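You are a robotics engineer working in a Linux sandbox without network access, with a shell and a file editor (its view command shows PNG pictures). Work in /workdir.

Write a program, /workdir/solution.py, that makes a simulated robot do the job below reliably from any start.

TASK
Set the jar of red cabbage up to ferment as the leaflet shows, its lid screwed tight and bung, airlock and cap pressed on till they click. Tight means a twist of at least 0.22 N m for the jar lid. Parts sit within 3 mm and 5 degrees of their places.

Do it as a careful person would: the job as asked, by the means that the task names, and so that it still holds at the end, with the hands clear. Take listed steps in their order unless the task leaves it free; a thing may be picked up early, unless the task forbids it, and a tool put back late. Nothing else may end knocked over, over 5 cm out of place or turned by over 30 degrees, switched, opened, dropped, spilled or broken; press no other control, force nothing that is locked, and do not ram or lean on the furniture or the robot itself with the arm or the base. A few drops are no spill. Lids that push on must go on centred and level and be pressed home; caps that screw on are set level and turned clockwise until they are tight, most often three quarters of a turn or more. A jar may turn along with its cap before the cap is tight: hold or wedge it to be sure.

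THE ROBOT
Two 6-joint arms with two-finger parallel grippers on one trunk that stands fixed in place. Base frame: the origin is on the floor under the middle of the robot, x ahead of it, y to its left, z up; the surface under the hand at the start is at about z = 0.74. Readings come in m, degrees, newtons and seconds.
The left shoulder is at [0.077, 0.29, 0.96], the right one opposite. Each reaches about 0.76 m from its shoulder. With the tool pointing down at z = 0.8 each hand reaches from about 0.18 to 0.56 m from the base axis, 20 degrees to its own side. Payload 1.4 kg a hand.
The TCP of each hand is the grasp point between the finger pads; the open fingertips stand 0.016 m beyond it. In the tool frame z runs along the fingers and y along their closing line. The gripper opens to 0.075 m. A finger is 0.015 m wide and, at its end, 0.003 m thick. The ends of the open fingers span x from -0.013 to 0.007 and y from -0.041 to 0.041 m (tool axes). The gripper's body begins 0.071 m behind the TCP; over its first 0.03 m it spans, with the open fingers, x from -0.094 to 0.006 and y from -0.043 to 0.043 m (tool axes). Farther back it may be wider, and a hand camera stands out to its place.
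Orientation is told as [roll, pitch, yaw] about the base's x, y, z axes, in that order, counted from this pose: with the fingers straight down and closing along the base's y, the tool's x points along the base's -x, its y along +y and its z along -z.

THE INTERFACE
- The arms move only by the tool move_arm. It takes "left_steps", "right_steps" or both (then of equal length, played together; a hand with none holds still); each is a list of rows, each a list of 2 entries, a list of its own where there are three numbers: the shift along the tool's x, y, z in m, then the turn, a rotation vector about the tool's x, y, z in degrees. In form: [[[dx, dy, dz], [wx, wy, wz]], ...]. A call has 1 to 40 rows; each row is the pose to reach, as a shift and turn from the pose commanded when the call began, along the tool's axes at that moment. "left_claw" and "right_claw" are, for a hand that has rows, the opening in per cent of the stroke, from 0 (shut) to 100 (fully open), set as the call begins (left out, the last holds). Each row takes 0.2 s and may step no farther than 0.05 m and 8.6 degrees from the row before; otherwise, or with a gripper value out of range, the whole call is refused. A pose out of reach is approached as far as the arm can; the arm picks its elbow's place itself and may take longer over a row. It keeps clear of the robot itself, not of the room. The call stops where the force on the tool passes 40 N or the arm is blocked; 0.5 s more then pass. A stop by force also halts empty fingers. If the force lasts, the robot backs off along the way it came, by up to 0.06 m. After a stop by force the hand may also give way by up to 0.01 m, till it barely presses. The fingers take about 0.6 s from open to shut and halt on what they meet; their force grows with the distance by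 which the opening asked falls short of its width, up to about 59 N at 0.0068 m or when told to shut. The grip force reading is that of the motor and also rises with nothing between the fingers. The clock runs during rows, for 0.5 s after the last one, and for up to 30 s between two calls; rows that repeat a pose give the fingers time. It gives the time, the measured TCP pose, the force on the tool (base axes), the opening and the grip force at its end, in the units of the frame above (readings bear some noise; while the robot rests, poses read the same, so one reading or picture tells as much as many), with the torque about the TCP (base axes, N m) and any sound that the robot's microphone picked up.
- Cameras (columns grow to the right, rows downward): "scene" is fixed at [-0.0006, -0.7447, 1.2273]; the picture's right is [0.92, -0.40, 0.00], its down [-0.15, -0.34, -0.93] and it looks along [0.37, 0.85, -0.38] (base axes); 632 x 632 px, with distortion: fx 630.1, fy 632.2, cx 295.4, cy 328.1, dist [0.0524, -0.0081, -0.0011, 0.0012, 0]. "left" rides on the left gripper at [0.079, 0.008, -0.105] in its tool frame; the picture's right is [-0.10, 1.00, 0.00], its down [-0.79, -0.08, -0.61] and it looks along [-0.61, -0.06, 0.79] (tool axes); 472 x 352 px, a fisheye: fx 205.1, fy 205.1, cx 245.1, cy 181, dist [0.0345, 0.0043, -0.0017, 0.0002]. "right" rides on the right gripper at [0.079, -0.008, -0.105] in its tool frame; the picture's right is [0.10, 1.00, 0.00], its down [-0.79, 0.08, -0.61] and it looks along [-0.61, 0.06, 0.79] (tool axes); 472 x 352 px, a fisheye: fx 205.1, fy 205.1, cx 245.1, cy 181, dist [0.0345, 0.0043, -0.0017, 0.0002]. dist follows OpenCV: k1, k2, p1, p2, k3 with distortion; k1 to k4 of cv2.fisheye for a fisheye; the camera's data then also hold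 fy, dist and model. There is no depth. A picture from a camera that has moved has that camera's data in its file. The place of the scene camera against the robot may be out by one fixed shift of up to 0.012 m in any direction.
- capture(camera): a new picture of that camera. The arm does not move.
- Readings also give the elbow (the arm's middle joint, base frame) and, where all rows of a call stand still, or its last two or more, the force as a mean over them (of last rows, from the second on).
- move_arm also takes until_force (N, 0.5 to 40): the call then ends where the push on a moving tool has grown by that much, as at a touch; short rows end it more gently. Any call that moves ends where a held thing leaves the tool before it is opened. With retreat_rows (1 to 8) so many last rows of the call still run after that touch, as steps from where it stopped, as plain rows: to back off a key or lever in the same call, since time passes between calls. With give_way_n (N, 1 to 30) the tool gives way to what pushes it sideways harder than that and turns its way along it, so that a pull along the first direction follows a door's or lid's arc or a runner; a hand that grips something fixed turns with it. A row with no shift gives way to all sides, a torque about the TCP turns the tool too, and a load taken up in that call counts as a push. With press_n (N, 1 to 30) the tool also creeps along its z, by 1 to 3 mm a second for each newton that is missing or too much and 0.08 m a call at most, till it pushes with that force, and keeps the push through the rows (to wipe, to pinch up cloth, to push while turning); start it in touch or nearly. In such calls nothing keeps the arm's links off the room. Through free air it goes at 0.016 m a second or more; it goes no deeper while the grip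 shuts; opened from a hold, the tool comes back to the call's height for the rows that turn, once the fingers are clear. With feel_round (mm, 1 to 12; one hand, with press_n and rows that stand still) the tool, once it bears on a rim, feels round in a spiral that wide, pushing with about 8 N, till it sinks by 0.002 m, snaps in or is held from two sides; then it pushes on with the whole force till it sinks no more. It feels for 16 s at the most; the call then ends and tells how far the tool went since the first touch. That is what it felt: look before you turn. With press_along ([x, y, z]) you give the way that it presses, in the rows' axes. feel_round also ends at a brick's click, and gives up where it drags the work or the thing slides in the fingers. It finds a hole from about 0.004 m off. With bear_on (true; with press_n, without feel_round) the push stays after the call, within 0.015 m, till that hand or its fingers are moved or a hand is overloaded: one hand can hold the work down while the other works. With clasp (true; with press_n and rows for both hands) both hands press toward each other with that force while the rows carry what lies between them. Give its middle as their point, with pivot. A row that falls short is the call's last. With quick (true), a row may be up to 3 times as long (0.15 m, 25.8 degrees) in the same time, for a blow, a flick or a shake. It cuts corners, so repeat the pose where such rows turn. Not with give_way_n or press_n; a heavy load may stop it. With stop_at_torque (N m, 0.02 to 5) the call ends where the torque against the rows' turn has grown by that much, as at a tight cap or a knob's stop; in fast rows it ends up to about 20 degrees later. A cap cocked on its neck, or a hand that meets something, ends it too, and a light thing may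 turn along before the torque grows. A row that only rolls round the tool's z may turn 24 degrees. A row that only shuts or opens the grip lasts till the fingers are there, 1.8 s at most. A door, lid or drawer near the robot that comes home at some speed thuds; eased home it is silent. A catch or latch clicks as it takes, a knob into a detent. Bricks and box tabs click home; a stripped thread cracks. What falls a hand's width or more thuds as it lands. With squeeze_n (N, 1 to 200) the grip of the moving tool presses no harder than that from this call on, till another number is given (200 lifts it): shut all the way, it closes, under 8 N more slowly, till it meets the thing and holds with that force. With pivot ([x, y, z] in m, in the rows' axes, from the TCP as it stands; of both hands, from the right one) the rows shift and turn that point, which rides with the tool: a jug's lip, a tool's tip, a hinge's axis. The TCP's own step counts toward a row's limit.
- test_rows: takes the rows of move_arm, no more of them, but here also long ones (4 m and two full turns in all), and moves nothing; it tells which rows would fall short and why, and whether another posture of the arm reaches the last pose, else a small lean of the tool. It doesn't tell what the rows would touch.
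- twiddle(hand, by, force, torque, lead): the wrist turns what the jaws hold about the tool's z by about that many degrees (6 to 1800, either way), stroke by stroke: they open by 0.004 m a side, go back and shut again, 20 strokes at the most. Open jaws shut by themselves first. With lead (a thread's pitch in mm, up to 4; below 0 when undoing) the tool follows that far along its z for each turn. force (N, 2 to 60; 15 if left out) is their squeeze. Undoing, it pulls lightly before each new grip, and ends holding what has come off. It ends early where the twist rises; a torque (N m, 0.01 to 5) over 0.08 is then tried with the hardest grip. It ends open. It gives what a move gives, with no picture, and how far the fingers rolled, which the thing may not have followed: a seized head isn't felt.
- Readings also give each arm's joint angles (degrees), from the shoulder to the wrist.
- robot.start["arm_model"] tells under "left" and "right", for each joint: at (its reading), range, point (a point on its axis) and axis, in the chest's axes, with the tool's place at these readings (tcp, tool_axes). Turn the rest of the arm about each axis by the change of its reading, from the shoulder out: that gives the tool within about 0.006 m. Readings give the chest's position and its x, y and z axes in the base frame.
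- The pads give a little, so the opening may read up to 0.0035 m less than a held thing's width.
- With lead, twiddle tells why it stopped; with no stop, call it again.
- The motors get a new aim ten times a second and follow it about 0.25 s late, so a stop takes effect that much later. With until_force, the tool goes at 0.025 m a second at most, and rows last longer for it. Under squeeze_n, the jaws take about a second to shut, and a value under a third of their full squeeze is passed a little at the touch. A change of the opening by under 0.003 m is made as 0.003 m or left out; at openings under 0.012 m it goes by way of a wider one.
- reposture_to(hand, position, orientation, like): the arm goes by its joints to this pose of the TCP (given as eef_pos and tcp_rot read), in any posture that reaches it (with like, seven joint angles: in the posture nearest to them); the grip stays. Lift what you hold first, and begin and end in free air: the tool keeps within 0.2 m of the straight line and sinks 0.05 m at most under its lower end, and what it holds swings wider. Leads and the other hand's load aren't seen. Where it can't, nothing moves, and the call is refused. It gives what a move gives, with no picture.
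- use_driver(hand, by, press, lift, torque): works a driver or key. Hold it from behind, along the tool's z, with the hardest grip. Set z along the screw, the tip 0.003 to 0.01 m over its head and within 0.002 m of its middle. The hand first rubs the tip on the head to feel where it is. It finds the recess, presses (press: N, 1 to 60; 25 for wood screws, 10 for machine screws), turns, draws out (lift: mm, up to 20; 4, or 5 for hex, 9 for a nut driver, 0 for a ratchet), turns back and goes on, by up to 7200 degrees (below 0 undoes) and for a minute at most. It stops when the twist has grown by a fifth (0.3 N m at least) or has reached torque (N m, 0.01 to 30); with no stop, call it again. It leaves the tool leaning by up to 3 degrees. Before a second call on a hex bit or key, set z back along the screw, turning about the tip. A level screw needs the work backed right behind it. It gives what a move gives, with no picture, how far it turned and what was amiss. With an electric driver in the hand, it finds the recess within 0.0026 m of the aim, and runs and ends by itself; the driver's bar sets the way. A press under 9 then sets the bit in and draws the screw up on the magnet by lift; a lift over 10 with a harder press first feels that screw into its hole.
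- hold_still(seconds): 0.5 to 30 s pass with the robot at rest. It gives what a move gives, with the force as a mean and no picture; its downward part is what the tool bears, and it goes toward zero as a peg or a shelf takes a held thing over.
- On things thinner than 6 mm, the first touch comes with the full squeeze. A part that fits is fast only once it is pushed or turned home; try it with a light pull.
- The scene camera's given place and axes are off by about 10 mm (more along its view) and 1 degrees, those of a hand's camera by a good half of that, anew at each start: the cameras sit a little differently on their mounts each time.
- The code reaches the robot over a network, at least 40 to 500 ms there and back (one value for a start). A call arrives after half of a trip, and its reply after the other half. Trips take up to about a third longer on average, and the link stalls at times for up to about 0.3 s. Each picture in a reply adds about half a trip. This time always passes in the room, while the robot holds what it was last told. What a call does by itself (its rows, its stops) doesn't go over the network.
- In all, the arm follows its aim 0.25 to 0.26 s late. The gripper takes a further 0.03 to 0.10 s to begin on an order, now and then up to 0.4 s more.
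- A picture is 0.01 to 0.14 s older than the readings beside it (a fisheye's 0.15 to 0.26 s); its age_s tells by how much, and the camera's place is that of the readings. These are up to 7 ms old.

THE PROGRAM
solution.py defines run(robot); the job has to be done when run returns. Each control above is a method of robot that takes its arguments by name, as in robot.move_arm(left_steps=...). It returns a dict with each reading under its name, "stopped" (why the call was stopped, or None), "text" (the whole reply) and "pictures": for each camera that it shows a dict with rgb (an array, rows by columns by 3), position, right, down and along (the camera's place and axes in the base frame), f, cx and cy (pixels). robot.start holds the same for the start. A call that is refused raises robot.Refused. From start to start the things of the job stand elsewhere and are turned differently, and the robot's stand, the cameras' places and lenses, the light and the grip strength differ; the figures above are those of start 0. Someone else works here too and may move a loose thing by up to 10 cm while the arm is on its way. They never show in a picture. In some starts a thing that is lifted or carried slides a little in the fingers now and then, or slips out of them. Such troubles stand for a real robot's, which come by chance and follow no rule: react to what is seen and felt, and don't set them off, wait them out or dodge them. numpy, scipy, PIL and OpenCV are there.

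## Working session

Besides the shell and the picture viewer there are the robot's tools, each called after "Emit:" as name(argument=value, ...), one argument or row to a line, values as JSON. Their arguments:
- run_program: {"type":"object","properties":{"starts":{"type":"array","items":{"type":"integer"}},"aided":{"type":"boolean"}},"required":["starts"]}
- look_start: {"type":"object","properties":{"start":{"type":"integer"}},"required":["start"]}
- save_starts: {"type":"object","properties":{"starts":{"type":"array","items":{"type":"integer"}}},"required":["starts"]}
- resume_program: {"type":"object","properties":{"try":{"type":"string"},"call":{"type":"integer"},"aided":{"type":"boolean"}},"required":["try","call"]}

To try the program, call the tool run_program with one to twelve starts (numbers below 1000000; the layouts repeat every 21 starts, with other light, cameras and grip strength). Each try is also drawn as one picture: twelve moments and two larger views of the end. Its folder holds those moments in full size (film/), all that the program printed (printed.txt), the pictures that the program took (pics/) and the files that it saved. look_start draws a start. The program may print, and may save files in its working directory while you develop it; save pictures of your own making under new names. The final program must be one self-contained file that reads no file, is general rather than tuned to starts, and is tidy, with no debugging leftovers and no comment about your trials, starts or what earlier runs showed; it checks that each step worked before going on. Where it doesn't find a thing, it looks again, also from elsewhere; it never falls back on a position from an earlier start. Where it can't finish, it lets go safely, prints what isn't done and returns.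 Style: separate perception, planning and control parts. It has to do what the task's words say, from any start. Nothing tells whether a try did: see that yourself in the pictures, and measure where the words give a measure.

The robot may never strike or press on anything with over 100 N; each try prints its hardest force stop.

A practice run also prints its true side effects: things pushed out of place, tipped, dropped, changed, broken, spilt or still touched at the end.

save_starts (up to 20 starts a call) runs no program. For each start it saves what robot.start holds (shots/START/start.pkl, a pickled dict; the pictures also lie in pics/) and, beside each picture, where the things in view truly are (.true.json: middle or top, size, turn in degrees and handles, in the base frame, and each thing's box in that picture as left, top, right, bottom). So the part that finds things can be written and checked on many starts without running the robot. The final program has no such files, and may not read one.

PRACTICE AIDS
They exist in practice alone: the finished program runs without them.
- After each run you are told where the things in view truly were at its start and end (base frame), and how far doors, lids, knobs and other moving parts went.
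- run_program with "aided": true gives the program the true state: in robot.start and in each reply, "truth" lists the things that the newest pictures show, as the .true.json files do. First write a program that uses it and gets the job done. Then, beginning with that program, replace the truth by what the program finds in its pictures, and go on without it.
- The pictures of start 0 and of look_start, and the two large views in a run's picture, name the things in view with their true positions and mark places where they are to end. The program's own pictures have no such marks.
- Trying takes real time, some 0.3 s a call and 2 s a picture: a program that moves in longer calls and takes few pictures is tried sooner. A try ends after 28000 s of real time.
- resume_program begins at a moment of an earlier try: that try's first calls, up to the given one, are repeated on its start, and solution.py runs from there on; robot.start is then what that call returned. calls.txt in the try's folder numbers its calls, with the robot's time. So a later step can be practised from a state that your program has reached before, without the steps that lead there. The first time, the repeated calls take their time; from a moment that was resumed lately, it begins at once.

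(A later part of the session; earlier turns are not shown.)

Emit:
run_program(
  starts=[1512,1534,1556,1578,1600,1622,1644,1666,1688,1710,1732,1754],
  aided=true,
)

```text
start 1512: the program ran to its end; ended at 1003 s after 606 calls; force stops 0; side effects: none; picture: runs/046_start1512/film.png
truly, at the start (base frame, m): pickling jar middle [0.513, 0.074, 0.815], turned 56.0 degrees; pressing grid middle [0.319, 0.179, 0.763], turned -15.0 degrees; pickle weight middle [0.341, 0.293, 0.748], turned 13.0 degrees; pickle weight middle [0.535, 0.238, 0.748], turned 48.0 degrees; airlock float middle [0.246, 0.07, 0.758], turned -41.0 degrees; jar lid middle [0.524, 0.382, 0.756], turned 165.0 degrees; rubber bung middle [0.426, -0.287, 0.755], turned -81.0 degrees; airlock middle [0.37, 0.044, 0.757], turned -75.0 degrees; airlock cap middle [0.349, -0.17, 0.748], turned -6.0 degrees; airlock stand middle [0.475, -0.08, 0.752], turned -90.0 degrees
truly, at the end (base frame, m): pickling jar middle [0.512, 0.074, 0.815], turned 55.0 degrees; pressing grid middle [0.511, 0.074, 0.863], turned -6.0 degrees; pickle weight middle [0.511, 0.074, 0.852], turned -20.0 degrees; pickle weight middle [0.512, 0.074, 0.868], turned -5.0 degrees; airlock float middle [0.512, 0.074, 0.956], turned 10.0 degrees; jar lid middle [0.512, 0.074, 0.895], turned 125.0 degrees; rubber bung middle [0.512, 0.074, 0.912], turned -40.0 degrees; airlock middle [0.512, 0.074, 0.945], turned 153.0 degrees; airlock cap middle [0.512, 0.074, 0.98], turned 25.0 degrees
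Fitting the weight 2: the weight 2 isn't where it was.

start 1534: the program ran to its end; ended at 980 s after 575 calls; force stops 0; side effects: none; picture: runs/046_start1534/film.png
truly, at the start (base frame, m): pickling jar middle [0.519, 0.081, 0.815], turned 148.0 degrees; pressing grid middle [0.459, -0.084, 0.763], turned -57.0 degrees; pickle weight middle [0.677, -0.022, 0.748], turned 45.0 degrees; pickle weight middle [0.564, 0.232, 0.748], turned -61.0 degrees; airlock float middle [0.51, -0.193, 0.758], turned 45.0 degrees; jar lid middle [0.729, 0.321, 0.756], turned -73.0 degrees; rubber bung middle [0.274, -0.047, 0.755], turned 47.0 degrees; airlock middle [0.464, -0.254, 0.757], turned -158.0 degrees; airlock cap middle [0.285, -0.234, 0.748], turned -170.0 degrees; airlock stand middle [0.385, -0.216, 0.752], turned -135.0 degrees; leaflet middle [0.665, -0.274, 0.873], turned -136.0 degrees
truly, at the end (base frame, m): pickling jar middle [0.519, 0.081, 0.815], turned 148.0 degrees; pressing grid middle [0.519, 0.081, 0.863], turned -42.0 degrees; pickle weight middle [0.519, 0.082, 0.868], turned 61.0 degrees; pickle weight middle [0.52, 0.082, 0.852], turned -76.0 degrees; airlock float middle [0.52, 0.08, 0.956], turned 70.0 degrees; jar lid middle [0.519, 0.081, 0.895], turned -100.0 degrees; rubber bung middle [0.519, 0.081, 0.912], turned 80.0 degrees; airlock middle [0.519, 0.081, 0.945], turned 165.0 degrees; airlock cap middle [0.519, 0.081, 0.98], turned -125.0 degrees; cactus middle [0.355, -0.679, 0.82], turned 179.0 degrees; airlock stand middle [0.385, -0.216, 0.752], turned -135.0 degrees
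Fitting the airlock: the right arm was stopped: stopped in row 7 (right hand): the held thing left the tool; the commanded pose is now the measured one.

start 1556: the program ran to its end; ended at 897 s after 629 calls; force stops 0; side effects: none; picture: runs/046_start1556/film.png
truly, at the start (base frame, m): pickling jar middle [0.576, 0.021, 0.815], turned 118.0 degrees; pressing grid middle [0.401, 0.294, 0.763], turned 165.0 degrees; pickle weight middle [0.414, -0.046, 0.748], turned -150.0 degrees; pickle weight middle [0.529, 0.333, 0.748], turned 67.0 degrees; airlock float middle [0.422, -0.165, 0.758], turned 132.0 degrees; jar lid middle [0.421, 0.54, 0.756], turned -12.0 degrees; rubber bung middle [0.316, -0.176, 0.755], turned -66.0 degrees; airlock middle [0.512, 0.225, 0.757], turned 66.0 degrees; airlock cap middle [0.382, -0.287, 0.748], turned 167.0 degrees; airlock stand middle [0.525, -0.13, 0.752], turned -90.0 degrees
truly, at the end (base frame, m): pickling jar middle [0.573, 0.019, 0.815], turned 114.0 degrees; pressing grid middle [0.573, 0.019, 0.863], turned 141.0 degrees; pickle weight middle [0.572, 0.019, 0.852], turned -137.0 degrees; pickle weight middle [0.572, 0.019, 0.868], turned 40.0 degrees; airlock float middle [0.575, 0.017, 0.956], turned 160.0 degrees; jar lid middle [0.573, 0.019, 0.895], turned -78.0 degrees; rubber bung middle [0.573, 0.019, 0.912], turned -29.0 degrees; airlock middle [0.573, 0.019, 0.945], turned 151.0 degrees; airlock cap middle [0.573, 0.019, 0.98], turned -163.0 degrees
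Fitting the lid: the left arm was stopped: stopped in row 5 (left hand): the held thing left the tool; the commanded pose is now the measured one.

start 1578: the program ran to its end; ended at 825 s after 572 calls; force stops 0; side effects: none; picture: runs/046_start1578/film.png
truly, at the start (base frame, m): pickling jar middle [0.618, 0.075, 0.815], turned -15.0 degrees; pressing grid middle [0.358, 0.093, 0.763], turned 58.0 degrees; pickle weight middle [0.444, 0.023, 0.748], turned 36.0 degrees; pickle weight middle [0.478, 0.196, 0.748], turned -151.0 degrees; airlock float middle [0.212, -0.263, 0.758], turned -147.0 degrees; jar lid middle [0.58, 0.297, 0.756], turned 28.0 degrees; rubber bung middle [0.5, -0.072, 0.755], turned -124.0 degrees; airlock middle [0.48, -0.275, 0.757], turned -25.0 degrees; airlock cap middle [0.342, -0.22, 0.748], turned -119.0 degrees; airlock stand middle [0.385, -0.145, 0.752], turned -135.0 degrees
truly, at the end (base frame, m): pickling jar middle [0.617, 0.075, 0.815], turned -15.0 degrees; pressing grid middle [0.618, 0.075, 0.863], turned 73.0 degrees; pickle weight middle [0.617, 0.075, 0.868], turned 51.0 degrees; pickle weight middle [0.619, 0.075, 0.852], turned -157.0 degrees; airlock float middle [0.617, 0.075, 0.956], turned -51.0 degrees; jar lid middle [0.617, 0.075, 0.895], turned -12.0 degrees; rubber bung middle [0.617, 0.075, 0.912], turned -108.0 degrees; airlock middle [0.617, 0.075, 0.945], turned -148.0 degrees; airlock cap middle [0.617, 0.075, 0.98], turned -125.0 degrees; cactus middle [0.355, -0.609, 0.82], turned 179.0 degrees

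start 1600: the program ran to its end; ended at 865 s after 576 calls; force stops 0; side effects: none; picture: runs/046_start1600/film.png
truly, at the start (base frame, m): pickling jar middle [0.597, 0.005, 0.815], turned -107.0 degrees; pressing grid middle [0.647, 0.186, 0.763], turned 78.0 degrees; pickle weight middle [0.406, -0.041, 0.748], turned -121.0 degrees; pickle weight middle [0.53, 0.291, 0.748], turned -138.0 degrees; airlock float middle [0.49, -0.25, 0.758], turned -178.0 degrees; jar lid middle [0.396, 0.342, 0.756], turned -19.0 degrees; rubber bung middle [0.522, -0.127, 0.755], turned 59.0 degrees; airlock middle [0.584, -0.394, 0.757], turned -68.0 degrees; airlock cap middle [0.372, -0.315, 0.748], turned -153.0 degrees; airlock stand middle [0.575, -0.23, 0.752], turned -90.0 degrees
truly, at the end (base frame, m): pickling jar middle [0.596, 0.005, 0.815], turned -107.0 degrees; pressing grid middle [0.597, 0.005, 0.863], turned 58.0 degrees; pickle weight middle [0.597, 0.004, 0.852], turned -135.0 degrees; pickle weight middle [0.597, 0.005, 0.868], turned 163.0 degrees; airlock float middle [0.597, 0.006, 0.956], turned -148.0 degrees; jar lid middle [0.596, 0.005, 0.895], turned -46.0 degrees; rubber bung middle [0.596, 0.005, 0.912], turned 70.0 degrees; airlock middle [0.596, 0.005, 0.945], turned -162.0 degrees; airlock cap middle [0.596, 0.005, 0.98], turned -93.0 degrees

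start 1622: the program ran to its end; ended at 854 s after 541 calls; force stops 0; side effects: none; picture: runs/046_start1622/film.png
truly, at the start (base frame, m): pickling jar middle [0.554, 0.067, 0.815], turned -150.0 degrees; pressing grid middle [0.43, 0.221, 0.763], turned -107.0 degrees; pickle weight middle [0.578, 0.206, 0.748], turned -27.0 degrees; pickle weight middle [0.395, 0.098, 0.748], turned -40.0 degrees; airlock float middle [0.456, -0.154, 0.758], turned -88.0 degrees; jar lid middle [0.526, 0.43, 0.756], turned -150.0 degrees; rubber bung middle [0.481, -0.315, 0.755], turned 139.0 degrees; airlock middle [0.629, -0.088, 0.757], turned -40.0 degrees; airlock cap middle [0.422, -0.018, 0.748], turned -106.0 degrees; airlock stand middle [0.575, -0.13, 0.752], turned -90.0 degrees
truly, at the end (base frame, m): pickling jar middle [0.553, 0.067, 0.815], turned -152.0 degrees; pressing grid middle [0.553, 0.067, 0.863], turned -125.0 degrees; pickle weight middle [0.553, 0.067, 0.868], turned -44.0 degrees; pickle weight middle [0.553, 0.067, 0.852], turned -36.0 degrees; airlock float middle [0.553, 0.066, 0.956], turned -73.0 degrees; jar lid middle [0.553, 0.067, 0.895], turned 162.0 degrees; rubber bung middle [0.553, 0.067, 0.912], turned 177.0 degrees; airlock middle [0.553, 0.067, 0.945], turned -147.0 degrees; airlock cap middle [0.553, 0.067, 0.98], turned -91.0 degrees

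start 1644: the program ran to its end; ended at 910 s after 609 calls; force stops 0; side effects: none; picture: runs/046_start1644/film.png
truly, at the start (base frame, m): pickling jar middle [0.518, -0.192, 0.815], turned -92.0 degrees; pressing grid middle [0.649, 0.401, 0.763], turned 160.0 degrees; pickle weight middle [0.45, 0.094, 0.748], turned -146.0 degrees; pickle weight middle [0.54, 0.199, 0.748], turned -46.0 degrees; airlock float middle [0.63, 0.004, 0.758], turned -166.0 degrees; jar lid middle [0.499, 0.345, 0.756], turned -67.0 degrees; rubber bung middle [0.421, -0.329, 0.755], turned 20.0 degrees; airlock middle [0.454, -0.044, 0.757], turned 110.0 degrees; airlock cap middle [0.53, -0.008, 0.748], turned 152.0 degrees; airlock stand middle [0.625, -0.18, 0.752], turned -90.0 degrees
truly, at the end (base frame, m): pickling jar middle [0.517, -0.194, 0.815], turned -97.0 degrees; pressing grid middle [0.516, -0.194, 0.863], turned 124.0 degrees; pickle weight middle [0.516, -0.194, 0.852], turned 178.0 degrees; pickle weight middle [0.516, -0.194, 0.868], turned -126.0 degrees; airlock float middle [0.517, -0.194, 0.956], turned 174.0 degrees; jar lid middle [0.517, -0.194, 0.895], turned -132.0 degrees; rubber bung middle [0.517, -0.194, 0.912], turned 35.0 degrees; airlock middle [0.517, -0.194, 0.945], turned -169.0 degrees; airlock cap middle [0.517, -0.194, 0.98], turned 132.0 degrees

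start 1666: the program ran to its end; ended at 1056 s after 754 calls; force stops 0; side effects: none; picture: runs/046_start1666/film.png
truly, at the start (base frame, m): pickling jar middle [0.569, 0.168, 0.815], turned 167.0 degrees; pressing grid middle [0.422, 0.224, 0.763], turned -47.0 degrees; pickle weight middle [0.518, 0.475, 0.748], turned 120.0 degrees; pickle weight middle [0.547, 0.368, 0.748], turned -157.0 degrees; airlock float middle [0.546, 0.009, 0.758], turned 175.0 degrees; jar lid middle [0.387, 0.069, 0.756], turned -12.0 degrees; rubber bung middle [0.336, -0.188, 0.755], turned 115.0 degrees; airlock middle [0.427, -0.212, 0.757], turned 23.0 degrees; airlock cap middle [0.416, -0.046, 0.748], turned 72.0 degrees; airlock stand middle [0.525, -0.18, 0.752], turned -90.0 degrees
truly, at the end (base frame, m): pickling jar middle [0.57, 0.168, 0.815], turned 165.0 degrees; pressing grid middle [0.57, 0.168, 0.863], turned -53.0 degrees; pickle weight middle [0.57, 0.167, 0.852], turned 83.0 degrees; pickle weight middle [0.571, 0.167, 0.868], turned -178.0 degrees; airlock float middle [0.546, 0.009, 0.758], turned 175.0 degrees; jar lid middle [0.57, 0.168, 0.895], turned 1.0 degrees; rubber bung middle [0.371, -0.124, 0.755], turned 135.0 degrees; airlock middle [0.427, -0.212, 0.757], turned 23.0 degrees; airlock cap middle [0.416, -0.046, 0.748], turned 72.0 degrees
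Fitting the bung: the bung can't be fitted as it was held.
Fitting the bung: the bung can't be gripped in a useful way.
Fitting the bung: the bung can't be gripped in a useful way.
Fitting the bung: the bung can't be gripped in a useful way.
Fitting the bung: the bung can't be gripped in a useful way.
Fitting the bung: the bung can't be gripped in a useful way.
Fitting the bung: the bung can't be gripped in a useful way.
GAVE UP the bung could not be fitted

start 1688: the program ran to its end; ended at 902 s after 592 calls; force stops 0; side effects: none; picture: runs/046_start1688/film.png
truly, at the start (base frame, m): pickling jar middle [0.4, -0.207, 0.815], turned 106.0 degrees; pressing grid middle [0.565, 0.166, 0.763], turned 7.0 degrees; pickle weight middle [0.411, 0.196, 0.748], turned -34.0 degrees; pickle weight middle [0.588, 0.38, 0.748], turned 12.0 degrees; airlock float middle [0.321, 0.007, 0.758], turned -163.0 degrees; jar lid middle [0.417, 0.398, 0.756], turned 60.0 degrees; rubber bung middle [0.461, 0.118, 0.755], turned 127.0 degrees; airlock middle [0.389, -0.011, 0.757], turned -84.0 degrees; airlock cap middle [0.555, -0.268, 0.748], turned -93.0 degrees; airlock stand middle [0.525, -0.18, 0.752], turned -90.0 degrees
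truly, at the end (base frame, m): pickling jar middle [0.401, -0.208, 0.815], turned 97.0 degrees; pressing grid middle [0.401, -0.209, 0.863], turned -17.0 degrees; pickle weight middle [0.401, -0.208, 0.852], turned -68.0 degrees; pickle weight middle [0.401, -0.209, 0.868], turned -92.0 degrees; airlock float middle [0.403, -0.209, 0.956], turned 161.0 degrees; jar lid middle [0.401, -0.208, 0.895], turned -16.0 degrees; rubber bung middle [0.401, -0.208, 0.912], turned 95.0 degrees; airlock middle [0.401, -0.208, 0.945], turned 8.0 degrees; airlock cap middle [0.401, -0.208, 0.98], turned -108.0 degrees
Fitting the airlock: the airlock isn't where it was.

start 1710: the program ran to its end; ended at 805 s after 593 calls; force stops 0; side effects: none; picture: runs/046_start1710/film.png
truly, at the start (base frame, m): pickling jar middle [0.569, 0.064, 0.815], turned 143.0 degrees; pressing grid middle [0.414, 0.333, 0.763], turned 146.0 degrees; pickle weight middle [0.591, 0.337, 0.748], turned 180.0 degrees; pickle weight middle [0.38, 0.166, 0.748], turned -98.0 degrees; airlock float middle [0.394, -0.093, 0.758], turned 2.0 degrees; jar lid middle [0.469, 0.47, 0.756], turned -2.0 degrees; rubber bung middle [0.341, -0.142, 0.755], turned 169.0 degrees; airlock middle [0.437, 0.015, 0.757], turned -108.0 degrees; airlock cap middle [0.326, -0.025, 0.748], turned 152.0 degrees; airlock stand middle [0.525, -0.08, 0.752], turned -90.0 degrees
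truly, at the end (base frame, m): pickling jar middle [0.568, 0.064, 0.815], turned 144.0 degrees; pressing grid middle [0.569, 0.064, 0.863], turned 112.0 degrees; pickle weight middle [0.569, 0.063, 0.868], turned 156.0 degrees; pickle weight middle [0.568, 0.064, 0.852], turned -101.0 degrees; airlock float middle [0.569, 0.063, 0.956], turned 48.0 degrees; jar lid middle [0.568, 0.064, 0.895], turned -42.0 degrees; rubber bung middle [0.568, 0.064, 0.912], turned -164.0 degrees; airlock middle [0.568, 0.064, 0.945], turned 157.0 degrees; airlock cap middle [0.568, 0.064, 0.98], turned 178.0 degrees

start 1732: the program ran to its end; ended at 1045 s after 614 calls; force stops 0; side effects: none; picture: runs/046_start1732/film.png
truly, at the start (base frame, m): pickling jar middle [0.535, -0.02, 0.815], turned -90.0 degrees; pressing grid middle [0.434, 0.218, 0.763], turned 111.0 degrees; pickle weight middle [0.392, -0.056, 0.748], turned 147.0 degrees; pickle weight middle [0.539, 0.138, 0.748], turned 32.0 degrees; airlock float middle [0.508, -0.119, 0.758], turned -62.0 degrees; jar lid middle [0.474, 0.363, 0.756], turned 16.0 degrees; rubber bung middle [0.496, -0.241, 0.755], turned -103.0 degrees; airlock middle [0.536, -0.345, 0.757], turned -98.0 degrees; airlock cap middle [0.567, -0.116, 0.748], turned 1.0 degrees; airlock stand middle [0.575, -0.23, 0.752], turned -90.0 degrees
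truly, at the end (base frame, m): pickling jar middle [0.531, -0.022, 0.815], turned -99.0 degrees; pressing grid middle [0.531, -0.022, 0.863], turned 76.0 degrees; pickle weight middle [0.53, -0.023, 0.852], turned 137.0 degrees; airlock float middle [0.531, -0.021, 0.956], turned -72.0 degrees; jar lid middle [0.531, -0.022, 0.895], turned -38.0 degrees; rubber bung middle [0.531, -0.022, 0.912], turned -84.0 degrees; airlock middle [0.531, -0.022, 0.945], turned -35.0 degrees; airlock cap middle [0.531, -0.022, 0.98], turned -53.0 degrees
Fitting the weight 1: the right arm was stopped: stopped in row 6 (right hand): the held thing left the tool; the commanded pose is now the measured one.
Fitting the airlock: the right arm was stopped: stopped in row 7 (right hand): the held thing left the tool; the commanded pose is now the measured one.

start 1754: the program ran to its end; ended at 944 s after 601 calls; force stops 0; side effects: none; picture: runs/046_start1754/film.png
truly, at the start (base frame, m): pickling jar middle [0.542, 0.126, 0.815], turned -44.0 degrees; pressing grid middle [0.328, 0.347, 0.763], turned -96.0 degrees; pickle weight middle [0.574, 0.263, 0.748], turned -60.0 degrees; pickle weight middle [0.435, 0.335, 0.748], turned 144.0 degrees; airlock float middle [0.297, 0.112, 0.758], turned -29.0 degrees; jar lid middle [0.352, 0.573, 0.756], turned -162.0 degrees; rubber bung middle [0.454, 0.243, 0.755], turned -12.0 degrees; airlock middle [0.355, 0.016, 0.757], turned -63.0 degrees; airlock cap middle [0.488, -0.153, 0.748], turned -99.0 degrees; airlock stand middle [0.525, -0.03, 0.752], turned -90.0 degrees
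truly, at the end (base frame, m): pickling jar middle [0.542, 0.126, 0.815], turned -45.0 degrees; pressing grid middle [0.542, 0.126, 0.863], turned -147.0 degrees; pickle weight middle [0.542, 0.127, 0.868], turned -70.0 degrees; pickle weight middle [0.543, 0.125, 0.852], turned 123.0 degrees; airlock float middle [0.542, 0.125, 0.956], turned 12.0 degrees; jar lid middle [0.542, 0.126, 0.895], turned 137.0 degrees; rubber bung middle [0.542, 0.126, 0.912], turned -34.0 degrees; airlock middle [0.542, 0.126, 0.945], turned 164.0 degrees; airlock cap middle [0.542, 0.126, 0.98], turned -69.0 degrees
```

```bash
cd /workdir && sed -n '/===== bung/,$p' runs/046_start1666/trace.txt | grep -v "capture" | cut -c1-190 | head -120; python3 dev/offw.py 046 | cut -c1-14,92-200;  python3 dev/t_lidin.py 046 | cut -c1-170
```

```text
===== bung
-- grasp bung left
#342 t518 move r n27 d[ 332.2  -35.8 -481.9]  -> p[ 225.7 -494.  1061.9] F[-0.2 -0.2 -0.5] M[-0.01, -0.04, 0.01] w75.1 g0  
#343 t522 move l n19 d[ 129.  -432.8   89. ] {'left_claw': 58.67} -> p[ 327.4 -201.6  823.7] F[-0.4 -0.1 -0.2] M[0.0, -0.03, -0.02] w43.9 g0  
   seen l.bung:109/109 l.cap:45/45 l.airlock:141/164
#345 t524 move l n4 d[ 7.1 -1.5 20.9]  -> p[ 329.4 -207.3  802.6] F[-1.1  1.9  0.5] M[0.03, 0.03, 0.01] w43.9 g0  
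   seen l.bung:127/128 l.cap:22/30 l.airlock:121/142
#347 t525 move l n4 d[ 6.9 -2.  10.2]  -> p[ 327.3 -210.2  789.5] F[-1.2  2.   0.8] M[-0.02, -0.02, 0.01] w43.9 g0  
#348 t527 move l n3 d[ 0.4  0.2 -0.5]  -> p[ 326.6 -209.3  787.7] F[ 1.2 -1.8 -0.3] M[0.05, 0.01, 0.01] w43.9 g0  
#349 t529 move l n3 d[0. 0. 0.] {'squeeze_n': 25, 'left_claw': 0.0} -> p[ 326.2 -210.   788.6] F[ 0.2 -0.3  0.2] M[-0.02, -0.01, -0.05] w22.9 g21  
#350 t531 move l n6 d[-21.4  -1.8 -30.3]  -> p[ 325.7 -210.3  824.5] F[ 0.8 -1.9 -0.9] M[-0.01, 0.03, -0.04] w23.0 g21  
   slid [-0.8  0.  -0.6] -4.000000000000003
   seen l.bung:84/94 l.cap:10/27 l.airlock:150/177
   held bung true[-236. -357.   51.] tilt2 est[-237.1 -364.    55.5] tilt0.7 err[-1.1 -7.   4.5] inhand [0.9 0.1 3.4] sd [1.5 0.2 2.5]
-- bring bung
#352 t535 move l n18 d[  96.4  337.3 -310. ]  -> p[ 504.6  179.7 1016.1] F[ 1.6 -0.5  0.5] M[-0.01, 0.01, -0.04] w23.0 g20  
   seen l.cab:27/109 l.jar:40/87 l.lid:130/130 l.bung:85/96 l.float:41/41 l.cap:45/49 l.airlock:42/43
   held bung true[-68.  15. 251.] tilt1 est[-65.9  15.5 252.1] tilt1.1 err[2.1 0.5 1.1] inhand [1.6 0.  2.4] sd [1.3 0.2 2.1]
-- put_down bung
#354 t540 move l n18 d[ 194.  -410.8  118.8]  -> p[ 328.7 -211.7  824.2] F[-0.8  1.3 -0. ] M[-0.01, 0.0, 0.03] w23.0 g21  
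   seen l.bung:77/97 l.cap:0/25 l.airlock:165/176
   held bung true[-235. -360.   51.] tilt2 est[-235.4 -363.5   55.9] tilt1.2 err[-0.4 -3.5  4.9] inhand [2.  0.  1.9] sd [1.2 0.2 1.9]
#356 t542 move l n5 d[17.4  1.3 29.1]  -> p[ 329.2 -212.1  788. ] F[ 0.4 -0.4  3.8] M[0.1, 0.02, 0.0] w22.9 g21  
#357 t543 move l n3 d[2.6 0.4 4.7]  -> p[ 329.  -212.3  786.8] F[-1.7  3.4  8.4] M[0.09, 0.09, 0.03] w22.9 g21  
#358 t544 move l n2 d[0. 0. 0.] {'left_claw': 45.33} -> p[ 328.8 -211.7  782.5] F[-0.9  1.8  2.4] M[0.04, 0.03, -0.04] w33.8 g0  
#359 t546 move l n6 d[-18.8  -1.3 -29.2]  -> p[ 329.1 -210.6  814.1] F[ 0.1  0.6 -0.6] M[0.02, -0.01, 0.01] w33.8 g0  
   seen l.bung:118/120 l.cap:0/16 l.airlock:158/169
!! Fitting the bung: the bung can't be fitted as it was held.
-- recover
#361 t547 move l n3 d[1.7 0.5 2.2]  -> p[ 328.5 -210.1  812.7] F[ 0.1 -0.1 -0.1] M[0.01, 0.02, -0.02] w33.8 g0  
#362 t549 move l n7 d[-26.6  -1.8 -40.3]  -> p[ 327.1 -209.6  859.8] F[ 0.2 -0.1 -0.9] M[0.0, 0.01, -0.05] w33.8 g0  
#363 t551 move r n3 d[-0.2  1.1 -1.1]  -> p[ 227.1 -493.6 1061.9] F[-0.4  0.8 -1.1] M[0.01, -0.03, -0.01] w75.1 g0  
-- grasp bung right
#364 t560 move l n37 d[ 425.9  246.8 -552.9]  -> p[ 224.2  495.1 1066.3] F[0.4 0.6 0.6] M[0.0, -0.04, -0.02] w33.8 g0  
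#365 t564 move r n17 d[217.  279.1 199.7] {'right_claw': 58.67} -> p[ 339.  -194.5  812.8] F[-0.4  0.6  0.5] M[0.03, 0.03, -0.01] w43.9 g0  
   seen r.cab:29/91 r.jar:37/45 r.lid:45/58 r.bung:80/80 r.cap:28/28 r.airlock:67/85
#367 t566 move r n5 d[-0.8  3.9 25.1]  -> p[ 337.9 -190.7  787. ] F[-0.1  0.1  0.9] M[-0.01, 0.02, -0.01] w43.9 g0  
   seen r.cab:36/94 r.jar:36/44 r.lid:9/33 r.bung:90/90 r.airlock:17/40
#369 t568 move r n4 d[ 0.4  1.7 12.7]  -> p[ 337.5 -190.1  774.4] F[ 0.1 -0.   0.5] M[0.0, 0.03, -0.01] w43.9 g0  
#370 t569 move r n3 d[ 0.3  0.7 -0. ]  -> p[ 337.1 -189.4  774.5] F[ 0.6  0.1 -0.1] M[-0.01, 0.03, 0.01] w43.9 g0  
#371 t571 move r n3 d[0. 0. 0.] {'squeeze_n': 25, 'right_claw': 0.0} -> p[ 337.  -189.   774.3] F[ 0.1 -0.2 -0. ] M[-0.01, 0.02, -0.01] w22.7 g21  
#372 t573 move r n6 d[ -0.3   0.3 -37.1]  -> p[ 337.6 -188.9  809. ] F[ 0.1 -0.1 -0.6] M[0.02, -0.01, 0.02] w22.7 g21  
   seen r.cab:30/92 r.jar:34/44 r.lid:44/54 r.bung:52/61 r.cap:44/44 r.airlock:68/68
   held bung true[-233. -360.   49.] tilt0 est[-233.  -363.4   50.5] tilt0.8 err[ 0.  -3.4  1.5] inhand [0.7 0.  8.1] sd [1.5 0.3 2.1]
-- put_down bung
#374 t576 move r n7 d[-63.5  51.3  -4.4]  -> p[ 378.3 -117.9  816.4] F[-0.8 -0.7 -0.5] M[0.04, -0.02, -0.03] w22.7 g21  
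   seen r.cab:23/79 r.jar:17/33 r.lid:36/59 r.bung:52/60 r.float:18/18 r.cap:36/36 r.airlock:174/186
   held bung true[-193. -289.   56.] tilt1 est[-192.2 -291.6   56.5] tilt0.0 err[ 0.8 -2.6  0.5] inhand [0.5 0.1 8.4] sd [1.4 0.3 2. ]
#376 t578 move r n6 d[ 1.6 -0.4 35.6]  -> p[ 376.6 -119.8  780.7] F[-0.3  0.3  0.2] M[0.04, 0.01, 0.01] w22.7 g21  
#377 t579 move r n3 d[-0.3  0.3  6.3]  -> p[ 376.  -118.9  774.5] F[-1.3 -0.8  2.4] M[0.02, -0.06, 0.01] w22.7 g21  
#378 t580 move r n2 d[0. 0. 0.] {'right_claw': 45.33} -> p[ 375.9 -119.   773.1] F[-0.1  0.3  0.2] M[0.01, -0.02, 0.01] w33.7 g0  
#379 t582 move r n6 d[  0.9   0.5 -36.2]  -> p[ 375.3 -119.7  808.1] F[ 0.2 -0.2 -0.6] M[0.0, -0.02, 0.01] w33.7 g0  
   seen r.cab:14/66 r.jar:13/32 r.lid:8/51 r.bung:82/82 r.float:20/20 r.cap:29/37 r.airlock:170/192
-- grasp bung right
#381 t585 move r n4 d[ 0.1 -0.2 -3.1] {'right_claw': 58.67} -> p[ 375.6 -119.4  811.8] F[ 1.3  0.6 -0.3] M[0.0, -0.01, -0.01] w43.7 g0  
   seen r.cab:15/75 r.jar:0/34 r.lid:20/55 r.bung:80/80 r.float:25/25 r.cap:36/37 r.airlock:176/192
#383 t587 move r n5 d[ 0.1 -0.2 24.9]  -> p[ 375.9 -119.8  788.2] F[0.  0.1 0.3] M[0.02, 0.02, -0.02] w43.7 g0  
   seen r.cab:18/53 r.jar:13/33 r.lid:0/17 r.bung:89/89 r.cap:36/36 r.airlock:183/206
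#385 t588 move r n4 d[ 0.3 -0.3 13.1]  -> p[ 375.7 -119.   775.6] F[ 0.1 -0.1  0.7] M[-0.03, 0.0, 0.01] w43.7 g0  
#386 t590 move r n3 d[0. 0. 0.] {'squeeze_n': 25, 'right_claw': 0.0} -> p[ 375.8 -119.3  775.5] F[-0.1 -0.1  1. ] M[0.06, -0.04, 0.02] w22.9 g21  
#387 t592 move r n6 d[ -0.5   0.4 -37.8]  -> p[ 375.4 -118.5  810.4] F[ 0.6  0.3 -1.1] M[0.0, 0.03, -0.02] w22.7 g21  
   seen r.cab:24/66 r.jar:17/33 r.lid:20/51 r.bung:57/63 r.float:16/16 r.cap:34/34 r.airlock:179/191
   held bung true[-195. -290.   49.] tilt0 est[-194.9 -293.1   49.8] tilt0.5 err[ 0.1 -3.1  0.8] inhand [ 0.5 -0.   9.2] sd [1.5 0.3 2.1]
-- put_down bung
#389 t594 move r n4 d[-0.9  0.2 -4.1]  -> p[ 375.9 -117.4  816.3] F[ 0.1 -0.1 -0.1] M[0.0, 0.02, 0.01] w22.7 g21  
   seen r.cab:20/69 r.jar:15/32 r.lid:32/60 r.bung:57/62 r.float:19/20 r.cap:34/34 r.airlock:169/186
   held bung true[-195. -289.   55.] tilt0 est[-194.6 -291.8   55.5] tilt0.4 err[ 0.4 -2.8  0.5] inhand [0.3 0.  9.4] sd [1.4 0.3 2. ]
#391 t596 move r n5 d[ 0.2 -1.1 35.1]  -> p[ 374.8 -118.7  782.7] F[-0.6 -0.5  0.7] M[0.0, 0.02, 0.0] w22.7 g20  
#392 t597 move r n3 d[-0.7 -0.4  6.9]  -> p[ 375.9 -117.6  775.9] F[-1.1 -0.4  0.6] M[0.0, -0.01, 0.0] w22.7 g21  
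#393 t598 move r n2 d[0. 0. 0.] {'right_claw': 45.33} -> p[ 375.6 -117.8  775.5] F[ 0.1 -0.1 -0.2] M[-0.02, 0.03, 0.03] w33.7 g0  
#394 t600 move r n6 d[  0.6   0.9 -37.5]  -> p[ 376.3 -118.6  811.7] F[ 0.3  0.3 -0.8] M[0.0, -0.03, 0.02] w33.7 g0  
   seen r.cab:15/63 r.jar:11/33 r.lid:15/56 r.bung:79/79 r.float:24/24 r.cap:38/46 r.airlock:173/191
-- grasp bung right
#396 t603 move r n4 d[ 0.4 -0.2 -0.1] {'right_claw': 58.67} -> p[ 376.4 -119.1  811.6] F[ 0.1  0.1 -0.5] M[0.04, 0.0, 0.02] w43.7 g0  
   seen r.cab:17/69 r.jar:0/32 r.lid:19/55 r.bung:79/79 r.float:24/24 r.cap:36/37 r.airlock:178/192
#398 t605 move r n5 d[-0.1 -0.1 24.6]  -> p[ 376.7 -118.9  789.5] F[ 0.2 -0.2  0.6] M[0.0, -0.01, 0.04] w43.7 g0  
   seen r.cab:20/55 r.jar:13/33 r.lid:0/17 r.bung:89/89 r.cap:35/35 r.airlock:181/205
#400 t607 move r n4 d[ 0.4  0.4 13.9]  -> p[ 375.6 -118.   774. ] F[-0.6 -0.5  1.2] M[0.01, -0.01, -0.01] w43.7 g0  
#401 t609 move r n3 d[0. 0. 0.] {'squeeze_n': 25, 'right_claw': 0.0} -> p[ 375.5 -118.   773.9] F[-0.3  0.   0.4] M[-0.02, 0.03, -0.02] w22.9 g21  
#402 t611 move r n6 d[ -0.3   0.7 -37.1]  -> p[ 375.1 -118.4  809.3] F[ 0.4 -0.1 -0.8] M[-0.04, 0.0, 0.04] w22.7 g21  
   seen r.cab:24/71 r.jar:17/31 r.lid:21/51 r.bung:56/63 r.float:16/16 r.cap:35/35 r.airlock:178/190
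   held bung true[-195. -290.   50.] tilt0 est[-195.1 -292.9   50.3] tilt0.7 err[-0.1 -2.9  0.3] inhand [0.3 0.1 7.4] sd [1.5 0.3 2.1]
-- put_down bung
#404 t612 move r n4 d[-0.3 -0.3 -3.9]  -> p[ 375.5 -118.5  814.8] F[-0.2 -0.4 -0.2] M[0.01, -0.04, 0.0] w22.7 g21  
   seen r.cab:21/75 r.jar:16/32 r.lid:31/60 r.bung:54/60 r.float:18/18 r.cap:35/35 r.airlock:174/186
   held bung true[-195. -290.   55.] tilt0 est[-194.9 -292.6   55.7] tilt0.5 err[ 0.1 -2.6  0.7] inhand [0.1 0.2 7.5] sd [1.4 0.2 2. ]
#406 t614 move r n5 d[ 0.  -0.7 35.3]  -> p[ 376.6 -117.8  779.7] F[-1.3 -0.8  0.6] M[-0.02, 0.03, -0.01] w22.7 g21  
#407 t616 move r n3 d[ 0.6 -0.2  6.2]  -> p[ 376.3 -119.2  774.1] F[-1.  -0.7  0.9] M[0.02, 0.01, 0.02] w22.7 g21  
#408 t617 move r n2 d[0. 0. 0.] {'right_claw': 45.33} -> p[ 376.1 -119.2  774. ] F[-0.5 -0.1  0.6] M[-0.01, 0.02, -0.02] w33.7 g0  
#409 t618 move r n6 d[  0.4   0.  -37.8]  -> p[ 375.2 -119.1  808.6] F[ 0.1  0.2 -0.3] M[-0.03, 0.02, 0.0] w33.7 g0  
   seen r.cab:17/66 r.jar:13/32 r.lid:7/51 r.bung:81/81 r.float:20/20 r.cap:29/43 r.airlock:175/192
-- grasp bung right
#411 t621 move r n4 d[-0.2 -0.1 -2.4] {'right_claw': 58.67} -> p[ 375.9 -120.   812.1] F[ 1.2  1.  -0.5] M[0.02, 0.03, 0.0] w43.6 g0  
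   seen r.cab:14/74 r.jar:0/34 r.lid:25/57 r.bung:79/79 r.float:25/25 r.cap:36/39 r.airlock:178/192
#413 t623 move r n5 d[-0.3 -1.1 24.9]  -> p[ 376.8 -119.7  788.9] F[0.  0.1 0.5] M[-0.03, 0.04, 0.02] w43.6 g0  
   seen r.cab:20/52 r.jar:13/33 r.lid:0/17 r.bung:90/90 r.cap:33/34 r.airlock:186/208
#415 t625 move r n4 d[ 0.5  0.4 13.6]  -> p[ 378.  -119.5  775.2] F[0.  0.2 0.4] M[0.01, 0.04, 0.0] w43.6 g0  
#416 t626 move r n3 d[0.9 0.4 0.3]  -> p[ 375.8 -120.   774. ] F[-0.8 -0.6  0. ] M[0.02, 0.01, -0.01] w43.6 g0  
#417 t628 move r n3 d[0. 0. 0.] {'squeeze_n': 25, 'right_claw': 0.0} -> p[ 375.8 -119.8  774.2] F[0.2 0.1 0.1] M[-0.01, 0.02, 0.03] w22.7 g21  
#418 t630 move r n6 d[ -0.1   0.4 -37.4]  -> p[ 375.8 -119.9  809.7] F[ 0.6  0.6 -0.8] M[0.03, 0.0, -0.01] w22.7 g21  
   seen r.cab:25/70 r.jar:18/32 r.lid:14/48 r.bung:54/58 r.cap:36/36 r.airlock:168/189
   held bung true[-195. -291.   50.] tilt0 est[-194.6 -293.9   50.7] tilt0.3 err[ 0.4 -2.9  0.7] inhand [0.1 0.2 7.5] sd [1.5 0.3 2.1]
-- put_down bung
#420 t632 move r n4 d[-0.3  0.9 -3.4]  -> p[ 375.7 -118.1  814.1] F[ 0.8 -0.1 -0.7] M[-0.02, -0.01, -0.02] w22.7 g21  
   seen r.cab:23/74 r.jar:17/30 r.lid:30/55 r.bung:52/58 r.float:18/18 r.cap:36/36 r.airlock:173/188
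   held bung true[-194. -290.   54.] tilt0 est[-194.3 -292.4   54.6] tilt0.6 err[-0.3 -2.4  0.6] inhand [-0.1  0.3  7.7] sd [1.4 0.2 2. ]
#422 t634 move r n5 d[ 0.5 -0.  34.5]  -> p[ 374.6 -119.5  782.8] F[0.1 0.  0.5] M[0.0, 0.02, -0.04] w22.7 g21  
#423 t636 move r n3 d[-0.5  0.2  7.6]  -> p[ 375.6 -118.8  773.9] F[-1.7 -1.1  2. ] M[0.06, -0.05, 0.03] w22.7 g21  
#424 t637 move r n2 d[0. 0. 0.] {'right_claw': 45.33} -> p[ 376.  -118.5  773.4] F[-1.2 -0.7  0.8] M[0.01, 0.01, 0.02] w33.7 g0  
#425 t639 move r n6 d[ -0.3   0.1 -37.1]  -> p[ 374.7 -118.9  808.8] F[ 0.4  0.  -0.8] M[-0.02, 0.0, 0.01] w33.7 g0  
   seen r.cab:19/66 r.jar:13/33 r.lid:9/49 r.bung:81/81 r.float:20/20 r.cap:31/41 r.airlock:173/192
!! Fitting the bung: the bung can't be gripped in a useful way.
-- recover
#427 t640 move l n3 d[-0.1 -0.1 -3.2]  -> p[ 223.4  494.7 1068.1] F[-0.3 -0.5 -0.6] M[-0.02, 0.03, 0.02] w33.8 g0  
#428 t641 move r n3 d[0.5 0.1 1.1]  -> p[ 375.8 -118.6  809.1] F[-0.6 -0.1  0.3] M[0.0, 0.0, 0.01] w33.7 g0  
#429 t643 move r n7 d[ -0.4   0.1 -50.3]  -> p[ 376.  -119.9  857.1] F[ 0.2 -0.3 -0.8] M[-0.02, 0.0, 0.0] w33.7 g0  
-- grasp bung right
#430 t646 move r n5 d[-0.   0.2 45.7] {'right_claw': 58.67} -> p[ 375.1 -118.   813.8] F[0.  0.3 0.2] M[0.0, 0.03, 0.0] w43.6 g0  
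   seen r.cab:13/76 r.jar:0/35 r.lid:32/61 r.bung:81/81 r.float:27/27 r.cap:38/38 r.airlock:170/189
#432 t648 move r n5 d[ 0.4 -0.8 25.9]  -> p[ 375.1 -118.7  788.6] F[0.  0.  0.6] M[-0.02, 0.02, 0.01] w43.6 g0  
046_start1512  0 131] g [ -1   0] w1 [ -2   0] w2 [  0   0] | end [ -1   0] [ -1   0] [  0   0] 1.0
046_start1534  1 135] g [  0   1] w1 [  1   1] w2 [  1   0] | end [  0   0] [  1   1] [  0   1] 1.4
046_start1556 -1 135] g [  0   0] w1 [ -1   0] w2 [ -1   0] | end [  0   0] [ -1   0] [ -1   0] 1.0
046_start1578  0 134] g [  1   0] w1 [  2  -1] w2 [  0   0] | end [  1   0] [  2   0] [  0   0] 2.0
046_start1600  0 135] g [  1   0] w1 [  1  -1] w2 [  0   0] | end [  1   0] [  1  -1] [  1   0] 1.4
046_start1622  0 128] g [  0   0] w1 [  0   0] w2 [  0   0] | end [  0   0] [  0   0] [  0   0] 0.0
046_start1644  1 130] g [ -1   0] w1 [ -1   0] w2 [ -1   1] | end [ -1   0] [ -1   0] [ -1   0] 1.0
046_start1666  0 133] g [  0   0] w1 [  1  -1] w2 [  1   0] | end [  0   0] [  0  -1] [  1  -1] 1.4
046_start1688  0 137] g [  0  -1] w1 [  1  -1] w2 [  0  -1] | end [  0  -1] [  0   0] [  0  -1] 1.0
046_start1710 -1 136] g [  0   0] w1 [  0   0] w2 [  0  -1] | end [  1   0] [  0   0] [  1  -1] 1.4
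046_start1732  1 132] g [  0   0] w1 [ -1  -1] w2 [  0   1] | end [  0   0] [ -1  -1] [  0   1] 1.4
046_start1754  1 130] g [  0   0] w1 [  1  -1] w2 [  0   1] | end [  0   0] [  1  -1] [  0   1] 1.4
12 g 0.76 w1he2 0.96
046_start1512  from[ -1.   0. 170.] to[  0.   0. 163.]t0 estz 164.4 F[1.3 0.3 2.7] w2[-1 -1]
046_start1534  from[  1.   1. 169.] to[  0.   0. 163.]t0 estz 164.2 F[ 0.6 -0.1 -0.5] 
046_start1556  from[ -1.   0. 169.] to[  0.   0. 163.]t0 estz 164.5 F[ 1.4 -0.5 -0.2] jar[-1  0] g[-1  0] w2[ 0 -1] w1[-1  0]
046_start1578  from[  1.   0. 168.] to[  1.   0. 164.]t2 estz 165.6 F[-0.6  0.3  3.1] 
046_start1600  from[  0.  -1. 170.] to[  0.   0. 163.]t0 estz 165. F[ 1.6 -1.3 -0.3] 
046_start1622  from[  0.   0. 170.] to[  0.   0. 163.]t0 estz 164.4 F[ 1.  -0.6  0.3] 
046_start1644  from[  0.   1. 171.] to[  0.   0. 163.]t0 estz 164.5 F[-1.   0.3  0.7] 
046_start1666  from[  1.   0. 171.] to[  0.   0. 163.]t0 estz 163.6 F[0.6 0.1 5.7] g[ 0  1] w1[ 0  1]
046_start1688  from[ -1.   1. 170.] to[  0.   0. 163.]t0 estz 164.5 F[-3.   3.9  1.1] jar[-1  0] g[-1  1] w2[-1  1] w1[-1  1]
046_start1710  from[  0.  -1. 170.] to[  0.   0. 163.]t0 estz 164.4 F[-0.6  0.9  5.3] 
046_start1732  from[ -1.  -1. 166.] to[  0.   0. 163.]t0 estz 164.9 F[-0.7 -0.7  2. ] 
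046_start1754  from[  1.  -1. 170.] to[  0.   0. 163.]t0 estz 164.2 F[0.4 0.  4.2] w1[ 0  1]
```

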